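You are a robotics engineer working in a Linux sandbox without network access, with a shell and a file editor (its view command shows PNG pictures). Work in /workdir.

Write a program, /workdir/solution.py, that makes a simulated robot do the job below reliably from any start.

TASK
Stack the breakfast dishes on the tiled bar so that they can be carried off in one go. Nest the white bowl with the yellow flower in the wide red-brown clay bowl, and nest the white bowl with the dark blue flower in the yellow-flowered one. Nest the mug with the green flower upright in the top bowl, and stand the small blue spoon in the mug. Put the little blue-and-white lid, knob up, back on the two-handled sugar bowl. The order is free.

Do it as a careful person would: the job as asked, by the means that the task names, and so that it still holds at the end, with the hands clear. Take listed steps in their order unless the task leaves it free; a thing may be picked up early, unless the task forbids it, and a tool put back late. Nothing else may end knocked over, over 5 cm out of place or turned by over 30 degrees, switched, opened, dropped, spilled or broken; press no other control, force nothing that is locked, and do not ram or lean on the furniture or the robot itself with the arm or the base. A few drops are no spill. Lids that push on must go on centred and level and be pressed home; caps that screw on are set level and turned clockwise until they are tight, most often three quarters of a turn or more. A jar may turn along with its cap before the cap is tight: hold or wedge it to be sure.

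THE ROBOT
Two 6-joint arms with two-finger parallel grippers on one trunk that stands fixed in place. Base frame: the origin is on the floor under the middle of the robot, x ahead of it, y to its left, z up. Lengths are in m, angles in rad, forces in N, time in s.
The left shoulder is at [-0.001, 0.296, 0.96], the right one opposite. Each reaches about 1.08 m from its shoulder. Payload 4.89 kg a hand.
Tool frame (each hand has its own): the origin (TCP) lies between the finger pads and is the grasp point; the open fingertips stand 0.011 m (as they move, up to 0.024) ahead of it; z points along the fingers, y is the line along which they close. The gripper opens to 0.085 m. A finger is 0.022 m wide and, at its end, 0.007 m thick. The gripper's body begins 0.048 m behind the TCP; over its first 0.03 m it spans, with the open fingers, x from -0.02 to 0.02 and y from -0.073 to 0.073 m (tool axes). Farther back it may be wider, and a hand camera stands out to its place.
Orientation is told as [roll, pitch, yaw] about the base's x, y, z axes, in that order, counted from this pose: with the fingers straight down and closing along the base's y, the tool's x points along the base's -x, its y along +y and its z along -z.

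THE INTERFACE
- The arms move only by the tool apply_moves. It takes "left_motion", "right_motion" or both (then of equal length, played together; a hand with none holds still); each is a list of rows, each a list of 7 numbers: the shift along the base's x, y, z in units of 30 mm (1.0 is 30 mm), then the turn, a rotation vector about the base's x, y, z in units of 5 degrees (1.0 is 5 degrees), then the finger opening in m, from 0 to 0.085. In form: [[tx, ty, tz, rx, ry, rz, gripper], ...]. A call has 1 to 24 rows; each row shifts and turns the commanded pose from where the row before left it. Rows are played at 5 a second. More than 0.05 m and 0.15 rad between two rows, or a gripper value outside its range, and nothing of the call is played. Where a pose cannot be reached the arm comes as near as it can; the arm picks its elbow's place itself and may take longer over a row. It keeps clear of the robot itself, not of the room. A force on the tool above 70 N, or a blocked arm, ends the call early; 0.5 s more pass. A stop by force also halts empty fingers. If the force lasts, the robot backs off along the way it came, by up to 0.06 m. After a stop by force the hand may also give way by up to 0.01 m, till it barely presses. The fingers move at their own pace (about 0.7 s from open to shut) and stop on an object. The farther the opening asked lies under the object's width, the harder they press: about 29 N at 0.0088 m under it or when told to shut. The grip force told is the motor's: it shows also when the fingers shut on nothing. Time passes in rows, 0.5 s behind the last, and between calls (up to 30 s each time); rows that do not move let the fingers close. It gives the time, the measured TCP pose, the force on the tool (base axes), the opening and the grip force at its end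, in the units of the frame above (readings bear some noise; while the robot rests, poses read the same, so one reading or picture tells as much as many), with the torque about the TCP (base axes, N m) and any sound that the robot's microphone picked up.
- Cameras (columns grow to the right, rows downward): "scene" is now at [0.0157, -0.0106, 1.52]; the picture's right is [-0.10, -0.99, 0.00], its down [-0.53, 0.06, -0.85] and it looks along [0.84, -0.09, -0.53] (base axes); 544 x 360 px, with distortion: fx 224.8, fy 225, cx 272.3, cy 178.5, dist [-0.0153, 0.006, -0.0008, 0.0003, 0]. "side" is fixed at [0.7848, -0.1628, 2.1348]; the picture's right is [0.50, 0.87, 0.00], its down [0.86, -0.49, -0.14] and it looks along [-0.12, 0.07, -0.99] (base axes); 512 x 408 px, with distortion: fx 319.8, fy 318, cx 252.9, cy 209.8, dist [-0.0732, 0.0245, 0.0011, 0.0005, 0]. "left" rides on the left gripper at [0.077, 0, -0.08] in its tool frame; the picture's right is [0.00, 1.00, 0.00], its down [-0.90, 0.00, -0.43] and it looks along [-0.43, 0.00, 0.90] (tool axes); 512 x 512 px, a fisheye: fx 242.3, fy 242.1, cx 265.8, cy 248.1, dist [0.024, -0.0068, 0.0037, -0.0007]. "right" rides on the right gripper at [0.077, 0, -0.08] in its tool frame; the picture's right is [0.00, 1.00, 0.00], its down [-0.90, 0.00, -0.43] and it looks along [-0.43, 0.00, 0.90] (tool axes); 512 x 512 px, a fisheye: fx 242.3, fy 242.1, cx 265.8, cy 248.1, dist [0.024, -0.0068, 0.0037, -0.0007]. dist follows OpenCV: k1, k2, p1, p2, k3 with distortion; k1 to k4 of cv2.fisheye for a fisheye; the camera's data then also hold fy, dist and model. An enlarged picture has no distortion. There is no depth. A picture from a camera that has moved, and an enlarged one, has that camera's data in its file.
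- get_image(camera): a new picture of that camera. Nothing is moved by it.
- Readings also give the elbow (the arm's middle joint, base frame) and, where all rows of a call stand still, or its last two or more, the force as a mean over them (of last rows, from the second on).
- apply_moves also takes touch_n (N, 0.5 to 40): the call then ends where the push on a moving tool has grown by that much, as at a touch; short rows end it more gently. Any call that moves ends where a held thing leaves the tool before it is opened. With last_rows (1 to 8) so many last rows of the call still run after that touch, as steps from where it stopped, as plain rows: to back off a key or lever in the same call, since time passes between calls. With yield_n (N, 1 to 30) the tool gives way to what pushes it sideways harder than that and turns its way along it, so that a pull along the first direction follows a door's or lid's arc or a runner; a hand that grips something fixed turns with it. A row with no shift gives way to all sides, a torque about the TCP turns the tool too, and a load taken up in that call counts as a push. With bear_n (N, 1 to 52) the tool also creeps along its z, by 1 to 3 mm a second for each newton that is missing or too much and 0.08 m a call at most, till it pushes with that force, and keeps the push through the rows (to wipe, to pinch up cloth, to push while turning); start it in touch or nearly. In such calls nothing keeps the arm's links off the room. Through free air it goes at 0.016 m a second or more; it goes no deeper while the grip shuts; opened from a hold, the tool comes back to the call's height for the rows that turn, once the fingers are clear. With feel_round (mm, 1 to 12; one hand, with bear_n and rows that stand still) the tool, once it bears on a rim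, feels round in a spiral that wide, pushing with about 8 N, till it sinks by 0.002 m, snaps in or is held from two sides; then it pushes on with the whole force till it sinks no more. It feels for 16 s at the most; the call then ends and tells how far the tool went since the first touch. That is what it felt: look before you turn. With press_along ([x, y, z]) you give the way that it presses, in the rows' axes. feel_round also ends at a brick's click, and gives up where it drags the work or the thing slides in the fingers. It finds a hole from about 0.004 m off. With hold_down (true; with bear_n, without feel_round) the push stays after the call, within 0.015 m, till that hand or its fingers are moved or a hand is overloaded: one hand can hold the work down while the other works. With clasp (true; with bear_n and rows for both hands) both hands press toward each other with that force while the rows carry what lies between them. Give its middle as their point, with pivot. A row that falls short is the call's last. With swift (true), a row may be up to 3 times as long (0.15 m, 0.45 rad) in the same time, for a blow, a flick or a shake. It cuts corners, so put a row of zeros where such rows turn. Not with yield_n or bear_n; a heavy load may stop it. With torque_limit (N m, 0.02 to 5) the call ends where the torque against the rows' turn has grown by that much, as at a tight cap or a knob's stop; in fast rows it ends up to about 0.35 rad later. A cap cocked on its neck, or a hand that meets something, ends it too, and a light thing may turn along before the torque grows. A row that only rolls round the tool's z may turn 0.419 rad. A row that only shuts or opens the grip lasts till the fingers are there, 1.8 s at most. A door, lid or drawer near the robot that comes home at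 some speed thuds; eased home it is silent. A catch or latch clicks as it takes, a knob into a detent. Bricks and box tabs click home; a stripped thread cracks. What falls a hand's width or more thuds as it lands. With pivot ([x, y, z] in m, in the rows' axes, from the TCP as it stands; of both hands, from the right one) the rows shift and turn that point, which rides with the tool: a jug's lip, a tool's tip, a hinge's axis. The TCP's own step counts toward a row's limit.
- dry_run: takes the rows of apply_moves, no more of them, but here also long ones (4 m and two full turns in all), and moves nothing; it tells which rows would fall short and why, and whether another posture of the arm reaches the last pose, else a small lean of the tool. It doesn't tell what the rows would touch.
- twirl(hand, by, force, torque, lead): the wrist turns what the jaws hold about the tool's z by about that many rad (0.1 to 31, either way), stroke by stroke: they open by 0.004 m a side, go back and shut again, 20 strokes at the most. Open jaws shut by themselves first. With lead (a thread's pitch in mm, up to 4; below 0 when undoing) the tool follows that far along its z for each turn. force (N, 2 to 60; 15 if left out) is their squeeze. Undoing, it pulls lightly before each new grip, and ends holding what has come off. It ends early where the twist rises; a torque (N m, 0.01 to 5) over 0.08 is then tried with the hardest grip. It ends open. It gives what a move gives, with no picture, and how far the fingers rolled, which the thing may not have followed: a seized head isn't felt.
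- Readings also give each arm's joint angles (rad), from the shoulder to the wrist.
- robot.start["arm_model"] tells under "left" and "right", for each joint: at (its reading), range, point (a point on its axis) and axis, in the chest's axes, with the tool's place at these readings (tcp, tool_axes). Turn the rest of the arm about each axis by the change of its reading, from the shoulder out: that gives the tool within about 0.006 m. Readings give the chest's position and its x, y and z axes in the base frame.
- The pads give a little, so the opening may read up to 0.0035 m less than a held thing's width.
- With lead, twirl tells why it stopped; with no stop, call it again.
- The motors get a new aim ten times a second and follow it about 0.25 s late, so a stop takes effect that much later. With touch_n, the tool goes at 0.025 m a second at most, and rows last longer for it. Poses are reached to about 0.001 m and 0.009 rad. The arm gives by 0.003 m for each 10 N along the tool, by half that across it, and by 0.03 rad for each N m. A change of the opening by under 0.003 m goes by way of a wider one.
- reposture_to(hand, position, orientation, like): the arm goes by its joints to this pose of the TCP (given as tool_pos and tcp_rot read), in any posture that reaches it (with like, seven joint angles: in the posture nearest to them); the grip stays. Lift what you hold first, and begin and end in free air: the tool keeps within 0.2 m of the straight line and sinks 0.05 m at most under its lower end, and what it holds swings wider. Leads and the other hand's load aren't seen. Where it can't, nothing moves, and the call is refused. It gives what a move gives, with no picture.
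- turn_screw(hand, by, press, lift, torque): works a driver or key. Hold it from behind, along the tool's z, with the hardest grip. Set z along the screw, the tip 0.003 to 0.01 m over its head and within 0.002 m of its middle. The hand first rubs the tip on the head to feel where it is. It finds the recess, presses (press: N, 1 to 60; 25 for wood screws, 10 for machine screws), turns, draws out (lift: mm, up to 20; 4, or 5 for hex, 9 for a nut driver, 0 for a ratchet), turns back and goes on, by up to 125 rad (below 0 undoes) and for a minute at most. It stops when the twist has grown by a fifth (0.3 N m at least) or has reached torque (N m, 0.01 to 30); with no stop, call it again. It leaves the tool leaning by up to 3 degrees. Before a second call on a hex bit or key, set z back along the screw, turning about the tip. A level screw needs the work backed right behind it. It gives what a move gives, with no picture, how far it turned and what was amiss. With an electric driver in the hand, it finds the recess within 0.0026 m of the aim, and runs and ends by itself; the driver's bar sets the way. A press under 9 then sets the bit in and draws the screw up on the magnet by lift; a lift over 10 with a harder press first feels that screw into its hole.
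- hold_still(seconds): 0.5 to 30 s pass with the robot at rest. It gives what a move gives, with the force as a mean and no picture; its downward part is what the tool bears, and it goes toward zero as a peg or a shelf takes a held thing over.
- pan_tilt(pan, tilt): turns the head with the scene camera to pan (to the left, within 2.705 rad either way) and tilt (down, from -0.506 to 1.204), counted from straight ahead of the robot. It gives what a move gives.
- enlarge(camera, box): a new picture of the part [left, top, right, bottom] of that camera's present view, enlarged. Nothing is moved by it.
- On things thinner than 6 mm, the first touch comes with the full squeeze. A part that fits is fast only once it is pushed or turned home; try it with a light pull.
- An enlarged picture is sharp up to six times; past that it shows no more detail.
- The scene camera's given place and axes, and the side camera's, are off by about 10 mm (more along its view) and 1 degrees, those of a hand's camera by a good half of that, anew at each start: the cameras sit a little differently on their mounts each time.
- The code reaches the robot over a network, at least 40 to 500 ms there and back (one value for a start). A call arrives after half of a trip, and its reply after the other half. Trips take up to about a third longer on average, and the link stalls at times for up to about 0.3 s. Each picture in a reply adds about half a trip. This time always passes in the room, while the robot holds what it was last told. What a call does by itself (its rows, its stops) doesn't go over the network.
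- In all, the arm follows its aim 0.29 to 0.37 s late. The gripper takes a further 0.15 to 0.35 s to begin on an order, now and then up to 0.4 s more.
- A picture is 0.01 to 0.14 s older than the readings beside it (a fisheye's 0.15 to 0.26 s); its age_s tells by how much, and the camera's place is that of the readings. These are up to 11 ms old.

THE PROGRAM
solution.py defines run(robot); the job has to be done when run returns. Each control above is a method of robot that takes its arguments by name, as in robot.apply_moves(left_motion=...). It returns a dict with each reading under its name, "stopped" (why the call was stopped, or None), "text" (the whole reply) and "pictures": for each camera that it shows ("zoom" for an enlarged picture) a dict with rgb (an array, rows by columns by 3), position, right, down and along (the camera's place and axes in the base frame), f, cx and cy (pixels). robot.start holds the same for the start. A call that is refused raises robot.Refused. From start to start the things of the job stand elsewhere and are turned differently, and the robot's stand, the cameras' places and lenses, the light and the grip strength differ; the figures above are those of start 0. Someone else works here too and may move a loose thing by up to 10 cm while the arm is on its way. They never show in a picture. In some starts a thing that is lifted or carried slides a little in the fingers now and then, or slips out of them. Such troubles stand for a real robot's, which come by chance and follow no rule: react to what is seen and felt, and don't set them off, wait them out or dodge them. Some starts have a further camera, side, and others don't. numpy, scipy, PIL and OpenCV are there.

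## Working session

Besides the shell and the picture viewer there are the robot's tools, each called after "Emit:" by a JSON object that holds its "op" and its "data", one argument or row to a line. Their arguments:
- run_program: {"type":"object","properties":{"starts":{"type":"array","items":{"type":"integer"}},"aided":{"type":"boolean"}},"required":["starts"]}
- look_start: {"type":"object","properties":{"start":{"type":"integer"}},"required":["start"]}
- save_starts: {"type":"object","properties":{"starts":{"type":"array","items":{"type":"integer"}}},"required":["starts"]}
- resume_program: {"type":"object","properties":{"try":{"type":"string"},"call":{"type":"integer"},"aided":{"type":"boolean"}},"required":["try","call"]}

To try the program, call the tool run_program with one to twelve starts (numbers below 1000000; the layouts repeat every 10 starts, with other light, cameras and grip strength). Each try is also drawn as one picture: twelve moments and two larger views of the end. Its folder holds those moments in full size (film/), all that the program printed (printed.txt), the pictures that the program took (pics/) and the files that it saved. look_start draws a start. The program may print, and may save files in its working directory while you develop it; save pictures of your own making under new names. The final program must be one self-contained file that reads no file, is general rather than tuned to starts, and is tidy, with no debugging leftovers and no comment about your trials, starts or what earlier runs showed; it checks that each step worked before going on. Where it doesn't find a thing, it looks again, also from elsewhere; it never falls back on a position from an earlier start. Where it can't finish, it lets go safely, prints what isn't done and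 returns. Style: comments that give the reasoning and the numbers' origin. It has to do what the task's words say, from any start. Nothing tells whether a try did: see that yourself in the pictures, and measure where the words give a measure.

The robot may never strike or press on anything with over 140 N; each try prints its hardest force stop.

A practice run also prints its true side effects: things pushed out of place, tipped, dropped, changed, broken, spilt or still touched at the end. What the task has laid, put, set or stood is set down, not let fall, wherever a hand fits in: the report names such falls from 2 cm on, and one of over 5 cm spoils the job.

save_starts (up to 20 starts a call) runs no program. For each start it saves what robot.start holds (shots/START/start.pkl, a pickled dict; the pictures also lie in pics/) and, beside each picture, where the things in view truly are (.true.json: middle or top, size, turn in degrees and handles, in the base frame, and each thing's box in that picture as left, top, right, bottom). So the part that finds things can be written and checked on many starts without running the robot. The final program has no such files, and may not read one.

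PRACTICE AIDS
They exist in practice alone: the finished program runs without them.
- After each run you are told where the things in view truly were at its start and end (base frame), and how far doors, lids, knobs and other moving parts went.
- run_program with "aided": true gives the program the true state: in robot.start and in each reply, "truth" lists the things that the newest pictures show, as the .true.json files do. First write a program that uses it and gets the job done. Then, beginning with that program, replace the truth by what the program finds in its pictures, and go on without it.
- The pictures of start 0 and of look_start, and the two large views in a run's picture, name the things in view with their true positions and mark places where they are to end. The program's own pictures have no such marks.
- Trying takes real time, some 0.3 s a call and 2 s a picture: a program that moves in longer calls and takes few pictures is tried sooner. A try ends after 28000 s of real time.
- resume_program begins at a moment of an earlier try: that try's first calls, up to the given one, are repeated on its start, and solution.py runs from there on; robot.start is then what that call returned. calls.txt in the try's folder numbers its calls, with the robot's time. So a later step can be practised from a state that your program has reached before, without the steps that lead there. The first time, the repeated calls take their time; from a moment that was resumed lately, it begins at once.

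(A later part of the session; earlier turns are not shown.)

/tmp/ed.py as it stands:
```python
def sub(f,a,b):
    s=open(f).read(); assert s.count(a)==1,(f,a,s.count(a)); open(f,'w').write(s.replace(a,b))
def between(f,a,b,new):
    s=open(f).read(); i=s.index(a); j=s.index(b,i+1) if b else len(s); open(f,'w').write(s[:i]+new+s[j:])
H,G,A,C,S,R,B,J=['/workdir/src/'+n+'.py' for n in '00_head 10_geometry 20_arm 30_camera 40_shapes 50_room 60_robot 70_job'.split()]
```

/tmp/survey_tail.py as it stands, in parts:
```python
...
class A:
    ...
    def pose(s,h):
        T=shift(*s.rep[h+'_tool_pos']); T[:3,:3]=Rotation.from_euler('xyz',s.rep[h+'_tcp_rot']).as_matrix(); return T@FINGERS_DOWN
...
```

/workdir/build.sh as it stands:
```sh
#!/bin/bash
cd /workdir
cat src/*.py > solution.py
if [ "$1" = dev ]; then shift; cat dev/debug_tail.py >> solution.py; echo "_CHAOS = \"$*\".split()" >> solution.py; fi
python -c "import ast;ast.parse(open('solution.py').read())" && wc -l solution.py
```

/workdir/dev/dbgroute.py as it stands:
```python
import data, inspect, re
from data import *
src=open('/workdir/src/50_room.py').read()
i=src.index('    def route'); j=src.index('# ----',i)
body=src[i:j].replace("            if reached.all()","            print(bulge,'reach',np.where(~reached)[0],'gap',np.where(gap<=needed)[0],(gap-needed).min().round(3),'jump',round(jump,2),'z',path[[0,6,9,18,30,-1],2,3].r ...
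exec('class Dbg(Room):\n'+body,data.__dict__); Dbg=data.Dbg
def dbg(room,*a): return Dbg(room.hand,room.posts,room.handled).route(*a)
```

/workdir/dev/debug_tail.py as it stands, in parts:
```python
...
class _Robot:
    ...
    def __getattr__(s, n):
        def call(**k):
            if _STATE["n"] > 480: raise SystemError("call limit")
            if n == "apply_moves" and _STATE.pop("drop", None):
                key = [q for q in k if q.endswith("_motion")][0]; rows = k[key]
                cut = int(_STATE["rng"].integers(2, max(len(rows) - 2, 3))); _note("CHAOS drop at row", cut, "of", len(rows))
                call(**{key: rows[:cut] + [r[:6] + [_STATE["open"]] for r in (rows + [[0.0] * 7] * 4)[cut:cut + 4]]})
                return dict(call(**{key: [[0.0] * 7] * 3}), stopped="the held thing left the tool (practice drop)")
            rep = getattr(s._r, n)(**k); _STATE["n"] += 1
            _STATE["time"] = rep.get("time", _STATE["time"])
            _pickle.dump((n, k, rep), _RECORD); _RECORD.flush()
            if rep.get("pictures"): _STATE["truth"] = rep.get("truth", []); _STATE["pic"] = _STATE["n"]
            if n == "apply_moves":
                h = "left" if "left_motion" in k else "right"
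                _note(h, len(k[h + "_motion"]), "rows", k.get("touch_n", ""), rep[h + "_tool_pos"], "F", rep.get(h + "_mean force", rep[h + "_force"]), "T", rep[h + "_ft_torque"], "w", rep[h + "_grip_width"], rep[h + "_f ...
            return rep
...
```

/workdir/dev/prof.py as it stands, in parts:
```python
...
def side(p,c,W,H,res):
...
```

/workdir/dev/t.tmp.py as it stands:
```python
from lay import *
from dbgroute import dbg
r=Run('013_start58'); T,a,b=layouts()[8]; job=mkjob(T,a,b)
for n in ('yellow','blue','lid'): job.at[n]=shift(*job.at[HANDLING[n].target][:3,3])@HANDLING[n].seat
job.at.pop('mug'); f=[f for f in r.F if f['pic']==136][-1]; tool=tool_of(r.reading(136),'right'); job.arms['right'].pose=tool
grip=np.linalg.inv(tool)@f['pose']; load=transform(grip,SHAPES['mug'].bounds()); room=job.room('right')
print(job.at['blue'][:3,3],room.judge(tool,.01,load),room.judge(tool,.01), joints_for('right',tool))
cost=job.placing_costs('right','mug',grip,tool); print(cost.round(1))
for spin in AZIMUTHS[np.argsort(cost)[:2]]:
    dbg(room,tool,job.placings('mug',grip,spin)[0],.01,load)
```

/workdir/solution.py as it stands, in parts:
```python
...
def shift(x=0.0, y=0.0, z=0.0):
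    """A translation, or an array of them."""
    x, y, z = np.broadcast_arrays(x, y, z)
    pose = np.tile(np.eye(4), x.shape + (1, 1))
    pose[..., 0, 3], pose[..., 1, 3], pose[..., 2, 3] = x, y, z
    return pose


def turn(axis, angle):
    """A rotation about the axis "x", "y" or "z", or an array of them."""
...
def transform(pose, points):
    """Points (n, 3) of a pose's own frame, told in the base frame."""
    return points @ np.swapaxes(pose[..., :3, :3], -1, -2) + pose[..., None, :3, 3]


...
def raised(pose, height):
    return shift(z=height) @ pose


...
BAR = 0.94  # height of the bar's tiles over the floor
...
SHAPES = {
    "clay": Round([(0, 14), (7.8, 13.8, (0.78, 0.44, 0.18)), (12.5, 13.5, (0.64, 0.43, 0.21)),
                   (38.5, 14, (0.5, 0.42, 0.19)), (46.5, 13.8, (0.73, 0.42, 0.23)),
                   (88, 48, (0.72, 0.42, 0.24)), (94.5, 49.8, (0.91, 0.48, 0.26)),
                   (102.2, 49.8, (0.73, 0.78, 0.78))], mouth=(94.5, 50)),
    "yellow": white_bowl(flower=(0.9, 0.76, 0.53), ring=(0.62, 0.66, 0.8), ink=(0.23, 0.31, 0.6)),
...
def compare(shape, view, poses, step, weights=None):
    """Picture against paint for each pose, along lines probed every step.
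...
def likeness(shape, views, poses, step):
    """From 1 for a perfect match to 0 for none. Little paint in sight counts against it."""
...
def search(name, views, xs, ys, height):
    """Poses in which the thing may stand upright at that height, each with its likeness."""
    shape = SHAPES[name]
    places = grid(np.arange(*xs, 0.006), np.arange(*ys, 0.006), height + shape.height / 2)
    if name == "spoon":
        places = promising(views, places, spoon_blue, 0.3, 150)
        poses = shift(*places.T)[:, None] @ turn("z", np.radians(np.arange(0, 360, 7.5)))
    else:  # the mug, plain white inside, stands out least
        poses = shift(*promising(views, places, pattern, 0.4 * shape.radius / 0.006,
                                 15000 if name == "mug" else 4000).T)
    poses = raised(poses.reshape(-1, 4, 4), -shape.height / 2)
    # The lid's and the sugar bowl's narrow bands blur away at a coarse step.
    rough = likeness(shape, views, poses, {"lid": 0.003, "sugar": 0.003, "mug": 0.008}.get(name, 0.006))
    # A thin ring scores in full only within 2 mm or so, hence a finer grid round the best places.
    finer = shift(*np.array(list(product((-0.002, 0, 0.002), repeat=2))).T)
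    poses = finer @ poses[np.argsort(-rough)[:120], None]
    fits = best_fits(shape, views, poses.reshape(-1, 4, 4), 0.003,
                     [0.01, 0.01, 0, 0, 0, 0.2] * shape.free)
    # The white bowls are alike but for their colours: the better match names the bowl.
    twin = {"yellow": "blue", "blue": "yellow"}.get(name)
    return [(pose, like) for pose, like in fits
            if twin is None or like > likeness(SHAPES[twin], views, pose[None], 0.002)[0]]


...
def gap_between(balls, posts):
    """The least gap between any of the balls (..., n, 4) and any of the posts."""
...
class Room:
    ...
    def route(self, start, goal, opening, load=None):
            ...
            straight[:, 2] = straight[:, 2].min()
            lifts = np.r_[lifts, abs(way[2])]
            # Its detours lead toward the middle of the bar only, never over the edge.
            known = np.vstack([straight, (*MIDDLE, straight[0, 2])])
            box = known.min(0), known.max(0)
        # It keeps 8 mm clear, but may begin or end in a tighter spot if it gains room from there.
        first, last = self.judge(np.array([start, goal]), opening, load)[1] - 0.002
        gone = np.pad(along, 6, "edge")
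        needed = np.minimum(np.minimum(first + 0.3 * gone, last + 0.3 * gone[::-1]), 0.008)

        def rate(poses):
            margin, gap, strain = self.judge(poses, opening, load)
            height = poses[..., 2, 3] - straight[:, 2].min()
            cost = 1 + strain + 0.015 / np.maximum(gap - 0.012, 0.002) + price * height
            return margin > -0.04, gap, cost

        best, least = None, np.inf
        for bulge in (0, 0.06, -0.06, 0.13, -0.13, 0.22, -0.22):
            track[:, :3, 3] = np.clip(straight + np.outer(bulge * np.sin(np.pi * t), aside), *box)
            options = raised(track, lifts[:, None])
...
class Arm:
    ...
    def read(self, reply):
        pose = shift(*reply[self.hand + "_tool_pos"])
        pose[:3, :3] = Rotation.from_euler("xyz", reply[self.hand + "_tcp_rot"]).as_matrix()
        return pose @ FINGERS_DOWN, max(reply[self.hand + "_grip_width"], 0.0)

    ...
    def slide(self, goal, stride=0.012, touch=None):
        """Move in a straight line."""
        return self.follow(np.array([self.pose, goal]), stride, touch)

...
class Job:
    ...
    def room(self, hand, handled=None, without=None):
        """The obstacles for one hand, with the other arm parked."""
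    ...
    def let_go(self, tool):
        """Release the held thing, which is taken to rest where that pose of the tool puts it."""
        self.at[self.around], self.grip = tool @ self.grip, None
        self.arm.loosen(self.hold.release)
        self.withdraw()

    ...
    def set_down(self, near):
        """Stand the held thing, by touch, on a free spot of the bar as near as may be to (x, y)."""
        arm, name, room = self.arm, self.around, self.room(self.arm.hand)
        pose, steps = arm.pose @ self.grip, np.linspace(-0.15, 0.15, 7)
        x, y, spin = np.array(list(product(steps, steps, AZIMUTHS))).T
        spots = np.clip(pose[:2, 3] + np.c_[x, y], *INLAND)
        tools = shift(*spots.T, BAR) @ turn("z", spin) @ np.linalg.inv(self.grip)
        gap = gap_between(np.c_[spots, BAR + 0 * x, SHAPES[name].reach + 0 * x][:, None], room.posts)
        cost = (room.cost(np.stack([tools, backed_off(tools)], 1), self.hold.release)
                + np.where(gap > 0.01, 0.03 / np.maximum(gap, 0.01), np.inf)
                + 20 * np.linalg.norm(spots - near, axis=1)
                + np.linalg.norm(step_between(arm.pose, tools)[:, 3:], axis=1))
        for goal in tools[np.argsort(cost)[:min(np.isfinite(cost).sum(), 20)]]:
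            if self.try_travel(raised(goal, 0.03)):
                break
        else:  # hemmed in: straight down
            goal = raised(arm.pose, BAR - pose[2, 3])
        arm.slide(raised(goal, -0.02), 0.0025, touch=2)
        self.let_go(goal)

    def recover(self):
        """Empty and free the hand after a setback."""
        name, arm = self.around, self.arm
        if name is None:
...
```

```bash
cd /workdir/runs; for d in 00[5-9]_* 01*_*; do [ -f $d/trace.txt ] || continue; awk -v d=$d '/HOLD/{h=$0; sub(/.*HOLD /,"",h); split(h,a," "); n=a[1]} /rows/{last=$0} /PRINT Setback/ && !/practice/ && !/another hold/ && !/no hand/ && !/not near/{s=$0; sub(/.*Setback: /,"",s); l=last; sub(/.*\] (left|right) /,"",l); print d, n, substr(s,1,100), "|", substr(l,1,40)}' $d/trace.txt; done | cut -c1-200 | head -70
```

```text
010_start42 lid the left hand fell short of its path. | 15 rows 20 [0.9644, 0.2467, 1.1028] F [3
010_start42 lid the left hand fell short of its path. | 22 rows  [0.7269, 0.0209, 1.0473] F [0.2
010_start42 lid the left hand fell short of its path. | 15 rows 20 [0.9663, 0.2526, 1.1022] F [2
010_start42 lid the left hand fell short of its path. | 22 rows  [0.7297, 0.0214, 1.0471] F [0.0
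010_start42 spoon the spoon would not go into the mug. | 6 rows  [0.4383, 0.126, 1.2857] F [-0.38
010_start42 spoon the spoon would not go into the mug. | 6 rows  [0.3976, 0.1672, 1.2851] F [-0.3
010_start42 spoon the spoon would not go into the mug. | 6 rows  [0.5118, 0.1366, 1.2857] F [0.19
010_start42 spoon the spoon would not go into the mug. | 6 rows  [0.5255, 0.2161, 1.2847] F [0.04
010_start42 spoon the spoon would not go into the mug. | 7 rows  [0.3873, 0.1683, 1.2909] F [-0.3
010_start42 spoon the spoon would not go into the mug. | 7 rows  [0.3284, 0.1566, 1.284] F [-0.36
010_start43 lid the left hand fell short of its path. | 15 rows 20 [0.963, 0.1878, 1.0994] F [4.
010_start43 lid the left hand fell short of its path. | 23 rows  [0.923, -0.0941, 1.0451] F [0.0
010_start43 lid the left hand has no clear way. | 8 rows  [0.9213, -0.0948, 1.0549] F [-0.
010_start43 lid the left hand has no clear way. | 8 rows  [0.9214, -0.0927, 1.0551] F [-0.
010_start43 lid the left hand has no clear way. | 8 rows  [0.9204, -0.0964, 1.0558] F [0.2
010_start43 lid the left hand fell short of its path. | 15 rows 20 [0.9645, 0.1877, 1.1018] F [0
010_start43 lid the left hand fell short of its path. | 15 rows  [0.9149, -0.097, 1.0469] F [-0.
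010_start43 spoon the spoon would not go into the mug. | 6 rows  [0.7066, -0.0843, 1.2875] F [0.0
010_start43 spoon stopped in row 13 (left hand): the held thing left the tool; the commanded pose is now the measured  | 16 rows  [0.6663, 0.2659, 1.2058] F [-0.
010_start44 lid the left hand fell short of its path. | 15 rows 20 [0.8896, 0.1596, 1.1018] F [3
010_start44 lid the left hand fell short of its path. | 17 rows  [0.7991, -0.0016, 1.0463] F [-0
010_start44 lid the left hand fell short of its path. | 15 rows 20 [0.8934, 0.1649, 1.1024] F [-
010_start44 lid the left hand fell short of its path. | 17 rows  [0.804, 0.0017, 1.0473] F [0.44
010_start44 lid the left hand fell short of its path. | 15 rows 20 [0.8934, 0.1554, 1.1017] F [3
010_start44 lid the left hand fell short of its path. | 17 rows  [0.7971, -0.0092, 1.0472] F [0.
010_start44 spoon the spoon would not go into the mug. | 6 rows  [0.5496, 0.0128, 1.2867] F [0.07
010_start44 spoon the spoon would not go into the mug. | 6 rows  [0.5733, 0.0819, 1.2898] F [0.27
010_start44 spoon the spoon would not go into the mug. | 7 rows  [0.4202, 0.0471, 1.2928] F [-0.1
010_start44 spoon the spoon would not go into the mug. | 6 rows  [0.4824, 0.0052, 1.2873] F [0.18
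010_start44 spoon the spoon would not go into the mug. | 6 rows  [0.4358, 0.0425, 1.2879] F [0.27
010_start44 spoon the spoon would not go into the mug. | 7 rows  [0.4555, 0.0249, 1.2876] F [-0.2
010_start45 lid the left hand fell short of its path. | 15 rows 20 [0.9332, 0.118, 1.1024] F [3.
010_start45 lid the left hand fell short of its path. | 15 rows  [0.8499, -0.1586, 1.0462] F [0.
010_start45 lid stopped in row 8 (right hand): the held thing left the tool; the commanded pose is now the measured  | 16 rows  [0.8661, -0.0869, 1.1586] F [-1
010_start45 lid the left hand has no clear way. | 8 rows  [0.8483, -0.1163, 1.0576] F [-0.
010_start45 lid the left hand has no clear way. | 8 rows  [0.8422, -0.1246, 1.0587] F [0.1
010_start45 mug stopped in row 8 (left hand): the held thing left the tool; the commanded pose is now the measured o | 21 rows  [0.4752, 0.1793, 1.1739] F [0.6
010_start45 mug the mug is nowhere to be seen. | 10 rows  [0.7202, -0.4002, 1.1905] F [0.
010_start45 mug the mug is nowhere to be seen. | 10 rows  [0.7216, 0.1002, 1.1901] F [0.9
010_start45 mug the mug is nowhere to be seen. | 10 rows  [0.7198, -0.3995, 1.1893] F [0.
010_start45 mug the mug is nowhere to be seen. | 10 rows  [0.7211, 0.0986, 1.191] F [0.91
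010_start46 lid the left hand fell short of its path. | 15 rows 20 [0.9626, 0.1393, 1.1016] F [4
010_start46 lid the left hand fell short of its path. | 17 rows  [0.8208, 0.0009, 1.0457] F [0.0
010_start46 lid the left hand fell short of its path. | 15 rows 20 [0.965, 0.1425, 1.1024] F [2.
010_start46 lid the left hand fell short of its path. | 14 rows  [0.8257, 0.0029, 1.0484] F [-0.
010_start46 lid the left hand fell short of its path. | 15 rows 20 [0.9544, 0.1277, 1.1002] F [4
010_start46 lid the left hand fell short of its path. | 17 rows  [0.8202, -0.0075, 1.0449] F [0.
010_start46 spoon the spoon would not go into the mug. | 6 rows  [0.5964, 0.1257, 1.286] F [0.3, 
010_start46 spoon the spoon would not go into the mug. | 6 rows  [0.6104, 0.0127, 1.2864] F [0.18
010_start46 spoon the spoon would not go into the mug. | 6 rows  [0.6283, 0.0776, 1.2877] F [0.33
010_start46 spoon the spoon would not go into the mug. | 6 rows  [0.5409, 0.0003, 1.2886] F [-0.0
010_start46 spoon the spoon would not go into the mug. | 6 rows  [0.5028, 0.0321, 1.2854] F [0.35
010_start47 lid the left hand fell short of its path. | 15 rows 20 [0.9413, 0.132, 1.1026] F [3.
010_start47 lid the left hand fell short of its path. | 17 rows  [0.8892, -0.0484, 1.0485] F [0.
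010_start47 lid the left hand has no clear way. | 8 rows  [0.8941, -0.0453, 1.0579] F [-0.
010_start47 lid stopped in row 8 (left hand): the held thing left the tool; the commanded pose is now the measured o | 8 rows  [0.8866, -0.0513, 1.0549] F [0.1
010_start47 lid the fingers could not be set round the lid. | 6 rows  [0.8581, -0.1091, 1.0435] F [-0.
011_start43 mug stopped in row 10 (left hand): the held thing left the tool; the commanded pose is now the measured  | 16 rows  [0.6362, 0.0442, 1.158] F [0.5,
011_start43 mug stopped in row 12 (left hand): the held thing left the tool; the commanded pose is now the measured  | 16 rows  [0.6105, -0.043, 1.1903] F [-0.
011_start43 mug the mug is nowhere to be seen. | 10 rows  [0.722, -0.4, 1.1915] F [0.93, 
011_start43 mug stopped in row 12 (left hand): the force on the tool passed its limit at 70 N (the readings are from | 12 rows  [0.7179, 0.5971, 1.2187] F [0.5
011_start43 mug the mug is nowhere to be seen. | 10 rows  [0.7216, -0.3998, 1.1905] F [0.
011_start48 yellow the yellow-flowered bowl does not sit in the fingers as it should. | 7 rows  [0.5935, -0.36, 1.0341] F [0.23,
011_start51 mug stopped in row 8 (left hand): the held thing left the tool; the commanded pose is now the measured o | 16 rows  [0.6135, 0.1496, 1.1845] F [0.8
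011_start51 mug the mug is nowhere to be seen. | 10 rows  [0.7232, -0.4002, 1.1923] F [0.
011_start51 mug the mug is nowhere to be seen. | 10 rows  [0.7225, 0.0984, 1.1916] F [0.5
011_start51 mug the mug is nowhere to be seen. | 10 rows  [0.7205, -0.4009, 1.1892] F [1.
011_start51 mug the mug is nowhere to be seen. | 10 rows  [0.721, 0.1015, 1.1942] F [0.74
012_start53 mug the fingers could not be set round the mug. | 16 rows  [0.4767, 0.0173, 1.0289] F [-0.
012_start54 mug the mug is nowhere to be seen. | 10 rows  [0.7167, 0.1013, 1.1911] F [0.8
```

```bash
cd /workdir/runs; for d in 012_* 013_*; do echo "== $d"; awk '/CHAOS drop/{p=1; print; next} p&&/HOLD|SEATED|nowhere/{print; p=0}' $d/trace.txt | cut -c1-110; awk '/CHAOS drop/{p=1; next} p&&/fit (best_fits|search|locate)|standing/&&!/ 0\.[0-4][0-9] at/{print; p=0}' $d/trace.txt | cut -c1-130; done
```

```text
== 012_start52
[ 79 218.3] CHAOS drop at row 4 of 17
[ 88 234.6] HOLD lid left lean 35 rel 35 az 140 handle 120 joints [ 0.1  0.5  1.5  2.5  1.3 -0.5]
[119 295.4] CHAOS drop at row 8 of 21
[ 88 234.6]   fit search lid 0.61 at [0.8073 0.1014 0.94  ] tilt 0.0 ERR [-0.7  0.4  0. ] truetilt 0
== 012_start53
[ 79 247.9] CHAOS drop at row 8 of 17
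[ 96 289.5] HOLD lid right lean 62 rel 62 az -110 handle 310 joints [ 0.2  1.2  0.5  2.5  0.7 -0.7]
[179 528.7] CHAOS drop at row 4 of 16
[188 549.6] HOLD mug right lean 67 rel 28 az 127 handle 220 joints [ 0.8  0.5  2.   3.5  2.4 -0.3]
[257 854.4] CHAOS drop at row 6 of 15
[266 873.9] HOLD spoon left lean 15 rel 15 az -180 handle 170 joints [ 0.1  0.5  1.4  1.6  1.6 -0.1]
[ 96 289.5]   fit search lid 0.70 at [0.9593 0.0855 0.94  ] tilt 0.0 ERR [0.3 0.5 0. ] truetilt 0
[188 549.6]   fit search mug 0.72 at [0.626  0.0286 0.9774] tilt 88.0 ERR [ 1.1 -1.1  0.6] truetilt 88
[266 873.9]   fit search spoon 0.95 at [0.6126 0.2651 0.94  ] tilt 0.0 ERR [-0.4  1.1  0. ] truetilt 0
== 012_start54
[ 83 237.0] CHAOS drop at row 2 of 12
[ 92 254.7] HOLD lid right lean 50 rel 50 az -130 handle 30 joints [ 0.2  0.7  1.4  2.8  1.1 -0.4]
[126 333.4] CHAOS drop at row 11 of 16
[187 668.9] PRINT Setback: the mug is nowhere to be seen.
[ 92 254.7]   fit search lid 0.59 at [0.8262 0.0255 0.94  ] tilt 0.0 ERR [ 0.2 -0.5  0. ] truetilt 0
== 012_start55
[ 81 208.8] CHAOS drop at row 6 of 15
[ 90 225.0] HOLD lid right lean 50 rel 50 az -130 handle 190 joints [ 0.2  0.8  1.1  2.7  1.  -0.5]
[139 337.5] CHAOS drop at row 2 of 21
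[148 354.9] HOLD mug left lean 0 rel 0 az -130 handle 180 joints [ 0.3  0.1  1.7  1.9  1.6 -0.4]
[185 439.6] CHAOS drop at row 3 of 9
[194 456.6] HOLD spoon left lean 0 rel 0 az 180 handle 180 joints [0.  0.4 1.6 2.  1.6 1.2]
[ 90 225.0]   fit search lid 0.72 at [ 0.9028 -0.0197  0.94  ] tilt 0.0 ERR [-0.2  0.3  0. ] truetilt 0
[148 354.9]   fit search mug 0.57 at [0.5651 0.1821 0.94  ] tilt 0.0 ERR [-0.9  0.1  0. ] truetilt 0
[194 456.6]   fit search spoon 0.95 at [0.6637 0.2162 0.94  ] tilt 0.0 ERR [-0.3  0.2  0. ] truetilt 0
== 012_start56
[ 81 209.7] CHAOS drop at row 2 of 12
[ 90 224.7] HOLD lid left lean 50 rel 50 az -140 handle 150 joints [0.5 0.9 0.9 2.2 2.4 1. ]
[120 281.4] CHAOS drop at row 8 of 16
[129 297.8] HOLD mug left lean 82 rel 13 az 147 handle 60 joints [-0.3  0.4  1.8  0.9  0.5  1.3]
[164 402.2] CHAOS drop at row 7 of 14
[173 419.7] HOLD spoon left lean 15 rel 15 az -180 handle 170 joints [-0.   0.3  1.7  1.8  1.4  0.8]
[ 90 224.7]   fit search lid 0.63 at [0.8497 0.0321 0.94  ] tilt 0.0 ERR [-1.3  0.1  0. ] truetilt 0
[129 297.8]   fit search mug 0.65 at [0.5462 0.1059 0.9774] tilt 88.0 ERR [ 0.4 -1.1  0.6] truetilt 88
[173 419.7]   fit search spoon 0.95 at [0.5683 0.2248 0.94  ] tilt 0.0 ERR [-0.7 -0.2  0. ] truetilt 0
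== 012_start57
[ 84 214.6] CHAOS drop at row 6 of 12
[145 475.2] PRINT Setback: the lid is nowhere to be seen.
[155 517.2] CHAOS drop at row 2 of 18
[164 532.5] HOLD mug left lean 67 rel 28 az 127 handle 180 joints [0.1 0.5 1.5 0.8 1.9 0.6]
[261 773.5] CHAOS drop at row 10 of 18
[270 790.9] HOLD spoon left lean 28 rel 28 az 180 handle 100 joints [ 0.4  0.1  2.   2.   2.1 -1.4]
[170 559.8]   fit search mug 0.65 at [0.4742 0.1765 0.94  ] tilt 0.0 ERR [-0.8 -0.5  0. ] truetilt 0
[270 790.9]   fit search spoon 0.95 at [0.4849 0.2908 0.94  ] tilt 0.0 ERR [-1.1 -1.2  0. ] truetilt 0
== 013_start58
[109 271.8] CHAOS drop at row 8 of 13
[118 288.1] SEATED mug False [30.7 30.7 33.6] 75.7
[118 288.1]   fit best_fits mug 0.65 at [ 0.4462 -0.0456  1.0193] tilt 75.7 ERR [ 1.1 -0.5  0.3] truetilt 76
== 013_start59
[141 382.5] CHAOS drop at row 4 of 14
[164 541.2] HOLD mug left lean 88 rel 0 az 140 handle 50 joints [-0.4  0.1  2.2  0.8  0.4  1.1]
[164 541.2]   fit best_fits mug 0.67 at [0.4318 0.1131 0.9766] tilt 87.6 ERR [-0.2 -1.  -0.2] truetilt 88
== 013_start60
[111 267.5] CHAOS drop at row 5 of 16
[120 283.7] HOLD mug left lean 88 rel 0 az 140 handle 50 joints [-0.4  0.4  1.9  0.7  0.6  1.1]
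[120 283.7]   fit best_fits mug 0.73 at [0.5063 0.152  0.9763] tilt 88.4 ERR [-0.  -0.1 -0.6] truetilt 88
== 013_start61
[256 600.2] CHAOS drop at row 2 of 14
[265 617.3] HOLD mug right lean 63 rel 28 az -77 handle 230 joints [ 1.   0.6  1.7  3.3  2.2 -2.2]
[265 617.3]   fit best_fits mug 0.74 at [0.5655 0.1573 0.9761] tilt 88.1 ERR [-0.5 -0.6 -0.7] truetilt 88
== 013_start62
[128 305.8] CHAOS drop at row 6 of 20
[139 337.0] HOLD mug left lean 0 rel 0 az -10 handle 110 joints [-0.1 -0.1  2.   1.9  1.6  1.3]
[139 337.0]   fit best_fits mug 0.61 at [0.4643 0.3293 0.94  ] tilt 0.0 ERR [0.3 0.3 0. ] truetilt 0
== 013_start63
[269 609.4] CHAOS drop at row 11 of 16
[278 628.7] SEATED mug True [-0.2 -8.7 -0.5] 0.5
[278 628.7]   fit best_fits mug 0.72 at [ 0.6637 -0.1231  0.9857] tilt 0.0 ERR [0.7 1.9 0.7] truetilt 1
```

```bash
cd /workdir/runs; sed -n '/CHAOS drop/,/SEATED mug True/p' 013_start63/trace.txt | cut -c1-150 | head; grep -B3 "CHAOS drop" 013_start63/trace.txt | cut -c1-150; ls 013_start63; grep -i -h "fell\|fall" 0*/printed.txt | grep -v "fell short" | head
```

```text
[269 609.4] CHAOS drop at row 11 of 16
[270 614.1] right 15 rows  [0.6338, -0.1391, 1.1318] F [0.0, 0.3, 0.1] T [-0.02, 0.0, 0.01] w 0.0169 0.1  
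[271 615.8] right 3 rows  [0.6338, -0.139, 1.1318] F [-0.28, -0.01, -0.21] T [-0.01, -0.01, -0.03] w 0.0 20.7  
[271 615.8] PRINT Setback: the held thing left the tool (practice drop).
[272 617.7] right 3 rows  [0.6338, -0.139, 1.1318] F [-0.2, -0.01, 0.07] T [-0.02, -0.04, 0.01] w 0.032 0.1  
[273 620.0] right 8 rows  [0.6329, -0.1393, 1.1564] F [-0.29, 0.04, -0.08] T [0.0, 0.02, 0.02] w 0.032 0.0  
[274 621.9] right 6 rows  [0.6331, -0.1403, 1.2019] F [-0.13, -0.1, 0.3] T [0.0, 0.03, -0.01] w 0.032 0.0  
[274 621.9] PRINT Looking round for the mug.
[275 626.5] right 19 rows  [0.6639, -0.1151, 1.166] F [0.55, 0.31, -0.35] T [-0.02, -0.01, 0.0] w 0.032 0.2  
[277 628.7] right 6 rows  [0.6607, -0.0246, 1.1628] F [0.13, 0.19, -0.48] T [-0.01, 0.03, 0.01] w 0.032 0.1  
[267 607.2] right 3 rows  [0.6512, 0.1641, 1.0191] F [0.94, 0.46, 1.17] T [0.23, -0.2, -0.03] w 0.0047 24.2  
[268 609.4] right 7 rows  [0.6518, 0.1642, 1.0527] F [-0.26, -0.09, -2.78] T [-0.07, 0.05, 0.01] w 0.0047 24.0  
[269 609.4]   fit look mug 0.89 at [0.674  0.1911 0.9744] tilt 0.4 ERR [2.  2.1 1.4] truetilt 3
[269 609.4] CHAOS drop at row 11 of 16
calls.txt
film
film.png
fits.pkl
pics
printed.txt
record.pkl
solution.py
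trace.txt
right hand would fall short: row 1 (row 1: joint 3 at its end (1 is at the shoulder); short by 0.229 m and 0.0 rad; no clear posture reaches the last pose from here)
dict_keys(['stopped', 'text', 'right hand would fall short', 'truth', 'pictures'])
```

```bash
cd /workdir && python - <<'E'
exec(open('/tmp/ed.py').read())
sub(R,"""        needed = np.minimum(np.minimum(first + 0.3 * gone, last + 0.3 * gone[::-1]), 0.008)
""","""        needed = np.minimum(np.minimum(first + 0.3 * gone, last + 0.3 * gone[::-1]), 0.008)
        if first < 0:  # down in a bowl, the gap means nothing until it has risen
            needed[:6] = -np.inf
""")
sub(J,"""        arm.slide(raised(goal, -0.02), 0.0025, touch=2)
        self.let_go(goal)
""","""        arm.slide(raised(goal, -0.02), 0.0025, touch=2)
        if arm.pose[2, 3] > goal[2, 3] + 0.012:  # on its side, or on top of something
            goal = arm.pose
            self.missing.add(name)
        self.let_go(goal)
""")
s=open(H).read()
open(H,'w').write('''"""Stack the breakfast dishes on the bar and put the lid back on the sugar bowl.

The hand cameras first sweep over the bar. Their pictures calibrate them, and show the
ornaments and the dishes; a dish is found by laying a model of its painted rings over the
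pictures until the two agree. Then one thing after another is

  1. looked at again from close by, since someone may have moved it,
  2. taken by the hand and hold that best suit both taking and placing,
  3. lifted and looked at, to learn just how it sits in the fingers,
  4. carried low and round the other things to over its target, which is looked at too,
  5. lowered until it touches, and let go only if that is at the height of its seat,
  6. seen to rest there.

If a step fails, the hand is emptied, what is out of place is looked for, and the thing is
tried again, preferably from another side.
"""

'''+s)
E
./build.sh; awk 'length>100{print FILENAME":"FNR": "length}' src/*.py; awk 'length>100{print}' src/*.py; python -m pyflakes solution.py 2>&1 | head
```

```text
1599 solution.py
src/30_camera.py:145: 101
src/40_shapes.py:33: 101
src/40_shapes.py:227: 102
src/40_shapes.py:283: 102
src/40_shapes.py:312: 104
src/40_shapes.py:338: 101
src/40_shapes.py:399: 102
src/70_job.py:408: 101
        sure = (first < np.minimum(0.8 * second, 250)) & (unlike.argmin(0)[best] == range(len(best)))
        azimuth = np.arange(sectors * spokes).reshape(-1, spokes, 1) * 2 * np.pi / (sectors * spokes)
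    views = [view for view in views if compare(shape, view, start[None], steps[0])[1] > 0.01] or views
        promise += cv2.GaussianBlur(cue(sharp[..., :3], soft[..., :3]), (0, 0), width) * sharp[..., 3]
    rough = likeness(shape, views, poses, {"lid": 0.003, "sugar": 0.003, "mug": 0.008}.get(name, 0.006))
    frames = (shift(*places.T)[:, None] @ turn("z", np.radians(range(0, 360, 15)))).reshape(-1, 4, 4)
    x, y, z = np.moveaxis(transform(np.linalg.inv(mug), np.multiply.outer(range(1, 9), ray) + middle),
        gap = gap_between(np.c_[spots, BAR + 0 * x, SHAPES[name].reach + 0 * x][:, None], room.posts)
python3.13: No module named pyflakes
```

```bash
cd /workdir && python - <<'E'
exec(open('/tmp/ed.py').read())
sub(C,"""        sure = (first < np.minimum(0.8 * second, 250)) & (unlike.argmin(0)[best] == range(len(best)))
""","""        mutual = unlike.argmin(0)[best] == range(len(best))
        sure = mutual & (first < np.minimum(0.8 * second, 250))
""")
sub(S,"""        azimuth = np.arange(sectors * spokes).reshape(-1, spokes, 1) * 2 * np.pi / (sectors * spokes)
""","""        azimuth = np.linspace(0, 2 * np.pi, sectors * spokes, endpoint=False).reshape(-1, spokes, 1)
""")
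sub(S,"""    views = [view for view in views if compare(shape, view, start[None], steps[0])[1] > 0.01] or views
""","""    views = [v for v in views if compare(shape, v, start[None], steps[0])[1] > 0.01] or views
""")
sub(S,"""        promise += cv2.GaussianBlur(cue(sharp[..., :3], soft[..., :3]), (0, 0), width) * sharp[..., 3]
        sights += sharp[..., 3]
""","""        cues = cv2.GaussianBlur(cue(sharp[..., :3], soft[..., :3]), (0, 0), width)
        promise, sights = promise + cues * sharp[..., 3], sights + sharp[..., 3]
""")
sub(S,"""    # The lid's and the sugar bowl's narrow bands blur away at a coarse step.
    rough = likeness(shape, views, poses, {"lid": 0.003, "sugar": 0.003, "mug": 0.008}.get(name, 0.006))
""","""    # The lid's and the sugar bowl's narrow bands blur away at a coarse step.
    step = {"lid": 0.003, "sugar": 0.003, "mug": 0.008}.get(name, 0.006)
    rough = likeness(shape, views, poses, step)
""")
sub(S,"""    frames = (shift(*places.T)[:, None] @ turn("z", np.radians(range(0, 360, 15)))).reshape(-1, 4, 4)
""","""    frames = np.concatenate(shift(*places.T)[:, None] @ turn("z", np.radians(range(0, 360, 15))))
""")
sub(S,"""    x, y, z = np.moveaxis(transform(np.linalg.inv(mug), np.multiply.outer(range(1, 9), ray) + middle),
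                          -1, 0)
""","""    in_front = middle + np.multiply.outer(range(1, 9), ray)
    x, y, z = np.moveaxis(transform(np.linalg.inv(mug), in_front), -1, 0)
""")
sub(J,"""        gap = gap_between(np.c_[spots, BAR + 0 * x, SHAPES[name].reach + 0 * x][:, None], room.posts)
""","""        balls = np.c_[spots, np.full((len(spots), 2), (BAR, SHAPES[name].reach))]
        gap = gap_between(balls[:, None], room.posts)
""")
E
sed -i 's/_STATE\["n"\] > 480/_STATE["n"] > 360/' dev/debug_tail.py; ./build.sh dev; awk 'length>100{print}' src/*.py; cd dev;  export OMP_NUM_THREADS=1; python t.tmp.py | head -4; cp ../solution.py /tmp/sol_014.py
```

```text
1714 solution.py
[ 0.445 -0.089  0.969] (np.float64(0.12885194378867415), np.float64(-0.03469725804963342), np.float64(0.8064594762148054)) (np.float64(0.12885194378867415), np.float64(0.04123523378992272), np.float64(0.8064594762148054)) [-0.1312 -0.1602  2.0768  1.2721  0.4789  1.8165]
[0.5 0.5 0.5 0.5 0.5 0.5 0.6 0.6 0.6 0.6 0.6 0.7 0.7 0.7 0.7 0.7 0.8 0.8 0.8 0.8 0.8 0.9 0.9 1.1 1.6 inf inf 0.7 0.6 0.5 0.5 0.5 0.4 0.4 0.4 0.4]
0 reach [] gap [] 0.028 jump 0.06 z [1.1  1.19 1.19 1.19 1.16 1.14]
0.06 reach [] gap [] 0.028 jump 0.06 z [1.1  1.19 1.19 1.19 1.16 1.14]
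```

Emit:
{"op": "run_program", "data": {
  "starts": [64,65,66,67,68,69]
}}

```text
start 64: the program ran to its end; ended at 331 s after 137 calls; force stops 0; side effects: none; picture: runs/014_start64/film.png
truly, at the start (base frame, m): talavera bowl middle [0.533, -0.268, 0.969], turned -125.0 degrees; talavera bowl middle [0.839, -0.201, 0.969], turned 94.0 degrees; talavera mug middle [0.563, 0.283, 0.986], turned 35.0 degrees; enamel spoon middle [0.523, 0.51, 0.942], turned -76.0 degrees; talavera mug top [0.549, 0.273, 0.944], turned 35.0 degrees; sugar bowl lid middle [0.804, -0.005, 0.974], turned -98.0 degrees; sugar bowl middle [0.897, 0.159, 0.985], turned -142.0 degrees; clay bowl middle [0.506, -0.02, 0.965], turned -90.0 degrees
truly, at the end (base frame, m): talavera bowl middle [0.503, -0.02, 0.983], turned -105.0 degrees; talavera bowl middle [0.5, -0.019, 0.998], turned 112.0 degrees; talavera mug middle [0.516, -0.017, 1.032], turned 4.0 degrees; enamel spoon middle [0.508, -0.02, 1.047], turned 171.0 degrees; talavera mug top [0.499, -0.021, 0.99], turned 4.0 degrees; sugar bowl lid middle [0.897, 0.159, 1.058], turned -87.0 degrees; sugar bowl middle [0.897, 0.159, 0.985], turned -142.0 degrees
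Done: yellow-flowered bowl to clay bowl.
Done: blue-flowered bowl to yellow-flowered bowl.
Done: lid to sugar bowl.
Done: mug to blue-flowered bowl.
Done: spoon to mug.

start 65: the program ran to its end; ended at 356 s after 136 calls; force stops 0; side effects: none; picture: runs/014_start65/film.png
truly, at the start (base frame, m): talavera bowl middle [0.638, -0.335, 0.969], turned 97.0 degrees; talavera bowl middle [0.958, -0.366, 0.969], turned -159.0 degrees; talavera mug middle [0.447, 0.32, 0.986], turned -169.0 degrees; enamel spoon middle [0.632, 0.292, 0.942], turned -136.0 degrees; talavera mug top [0.464, 0.323, 0.944], turned -169.0 degrees; sugar bowl lid middle [0.851, -0.161, 0.974], turned 122.0 degrees; sugar bowl middle [0.936, 0.116, 0.985], turned -51.0 degrees; clay bowl middle [0.588, -0.115, 0.965], turned -105.0 degrees
truly, at the end (base frame, m): talavera bowl middle [0.586, -0.114, 0.983], turned 118.0 degrees; talavera bowl middle [0.587, -0.113, 0.998], turned -139.0 degrees; talavera mug middle [0.572, -0.105, 1.032], turned 153.0 degrees; enamel spoon middle [0.596, -0.12, 1.046], turned 150.0 degrees; talavera mug top [0.587, -0.111, 0.99], turned 153.0 degrees; sugar bowl lid middle [0.936, 0.116, 1.058], turned 152.0 degrees; sugar bowl middle [0.936, 0.116, 0.985], turned -51.0 degrees
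Looking round for the spoon.
Done: yellow-flowered bowl to clay bowl.
Done: blue-flowered bowl to yellow-flowered bowl.
Done: lid to sugar bowl.
Done: mug to blue-flowered bowl.
Done: spoon to mug.

start 66: the program ran to its end; ended at 358 s after 141 calls; force stops 0; side effects: none; picture: runs/014_start66/film.png
truly, at the start (base frame, m): talavera bowl middle [0.614, -0.274, 0.969], turned -98.0 degrees; talavera bowl middle [0.819, -0.217, 0.969], turned 13.0 degrees; talavera mug middle [0.473, 0.281, 0.986], turned 152.0 degrees; enamel spoon middle [0.63, 0.297, 0.942], turned -88.0 degrees; talavera mug top [0.488, 0.273, 0.944], turned 152.0 degrees; sugar bowl lid middle [0.827, -0.002, 0.974], turned 171.0 degrees; sugar bowl middle [0.97, 0.138, 0.985], turned 97.0 degrees; clay bowl middle [0.563, -0.023, 0.965], turned -4.0 degrees
truly, at the end (base frame, m): talavera bowl middle [0.564, -0.023, 0.983], turned -78.0 degrees; talavera bowl middle [0.565, -0.025, 0.998], turned 34.0 degrees; talavera mug middle [0.553, -0.012, 1.031], turned 132.0 degrees; enamel spoon middle [0.575, -0.026, 1.045], turned 173.0 degrees; talavera mug top [0.564, -0.024, 0.989], turned 132.0 degrees; sugar bowl lid middle [0.969, 0.138, 1.058], turned -169.0 degrees; sugar bowl middle [0.97, 0.138, 0.985], turned 97.0 degrees
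Looking round for the mug.
Done: yellow-flowered bowl to clay bowl.
Done: blue-flowered bowl to yellow-flowered bowl.
Done: lid to sugar bowl.
Done: mug to blue-flowered bowl.
Done: spoon to mug.

start 67: the program ran to its end; ended at 394 s after 135 calls; force stops 0; side effects: none; picture: runs/014_start67/film.png
truly, at the start (base frame, m): talavera bowl middle [0.614, -0.355, 0.969], turned -128.0 degrees; talavera bowl middle [0.907, -0.256, 0.969], turned -47.0 degrees; talavera mug middle [0.465, 0.274, 0.986], turned 98.0 degrees; enamel spoon middle [0.47, 0.499, 0.942], turned 42.0 degrees; talavera mug top [0.467, 0.257, 0.944], turned 98.0 degrees; sugar bowl lid middle [0.894, -0.052, 0.974], turned 11.0 degrees; sugar bowl middle [0.949, 0.131, 0.985], turned 173.0 degrees; clay bowl middle [0.514, -0.092, 0.965], turned 80.0 degrees
truly, at the end (base frame, m): talavera bowl middle [0.513, -0.092, 0.983], turned -98.0 degrees; talavera bowl middle [0.512, -0.093, 0.998], turned -38.0 degrees; talavera mug middle [0.518, -0.078, 1.032], turned 68.0 degrees; enamel spoon middle [0.504, -0.101, 1.046], turned 48.0 degrees; talavera mug top [0.511, -0.092, 0.989], turned 68.0 degrees; sugar bowl lid middle [0.95, 0.13, 1.058], turned 21.0 degrees; sugar bowl middle [0.949, 0.131, 0.985], turned 173.0 degrees
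Done: yellow-flowered bowl to clay bowl.
Done: blue-flowered bowl to yellow-flowered bowl.
Done: lid to sugar bowl.
Done: mug to blue-flowered bowl.
Done: spoon to mug.

start 68: the program ran to its end; ended at 328 s after 128 calls; force stops 0; side effects: none; picture: runs/014_start68/film.png
truly, at the start (base frame, m): talavera bowl middle [0.539, -0.295, 0.969], turned -12.0 degrees; talavera bowl middle [0.792, -0.294, 0.969], turned -16.0 degrees; talavera mug middle [0.426, 0.112, 0.986], turned 97.0 degrees; enamel spoon middle [0.553, 0.155, 0.942], turned -121.0 degrees; talavera mug top [0.428, 0.095, 0.944], turned 97.0 degrees; sugar bowl lid middle [0.679, -0.108, 0.974], turned 133.0 degrees; sugar bowl middle [0.962, 0.261, 0.985], turned 179.0 degrees; clay bowl middle [0.445, -0.089, 0.965], turned 91.0 degrees
truly, at the end (base frame, m): talavera bowl middle [0.446, -0.094, 0.983], turned -3.0 degrees; talavera bowl middle [0.446, -0.093, 0.998], turned 24.0 degrees; talavera mug middle [0.45, -0.076, 1.031], turned 77.0 degrees; enamel spoon middle [0.453, -0.1, 1.045], turned 141.0 degrees; talavera mug top [0.447, -0.093, 0.989], turned 77.0 degrees; sugar bowl lid middle [0.962, 0.261, 1.058], turned -147.0 degrees; sugar bowl middle [0.962, 0.261, 0.985], turned 179.0 degrees
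Done: yellow-flowered bowl to clay bowl.
Done: blue-flowered bowl to yellow-flowered bowl.
Done: lid to sugar bowl.
Done: mug to blue-flowered bowl.
Done: spoon to mug.

start 69: the program ran to its end; ended at 369 s after 134 calls; force stops 0; side effects: none; picture: runs/014_start69/film.png
truly, at the start (base frame, m): talavera bowl middle [0.5, -0.34, 0.969], turned 75.0 degrees; talavera bowl middle [0.965, -0.309, 0.969], turned -40.0 degrees; talavera mug middle [0.541, 0.131, 0.986], turned -94.0 degrees; enamel spoon middle [0.415, 0.508, 0.942], turned -55.0 degrees; talavera mug top [0.542, 0.148, 0.944], turned -94.0 degrees; sugar bowl lid middle [0.833, -0.103, 0.974], turned 106.0 degrees; sugar bowl middle [0.816, 0.162, 0.985], turned 40.0 degrees; clay bowl middle [0.464, -0.113, 0.965], turned -88.0 degrees
truly, at the end (base frame, m): talavera bowl middle [0.461, -0.115, 0.983], turned 106.0 degrees; talavera bowl middle [0.46, -0.117, 0.998], turned 88.0 degrees; talavera mug middle [0.45, -0.13, 1.031], turned -124.0 degrees; enamel spoon middle [0.467, -0.123, 1.046], turned 138.0 degrees; talavera mug top [0.461, -0.117, 0.989], turned -124.0 degrees; sugar bowl lid middle [0.815, 0.162, 1.058], turned 126.0 degrees; sugar bowl middle [0.816, 0.162, 0.985], turned 40.0 degrees
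Done: yellow-flowered bowl to clay bowl.
Done: blue-flowered bowl to yellow-flowered bowl.
Done: lid to sugar bowl.
Done: mug to blue-flowered bowl.
Done: spoon to mug.
```

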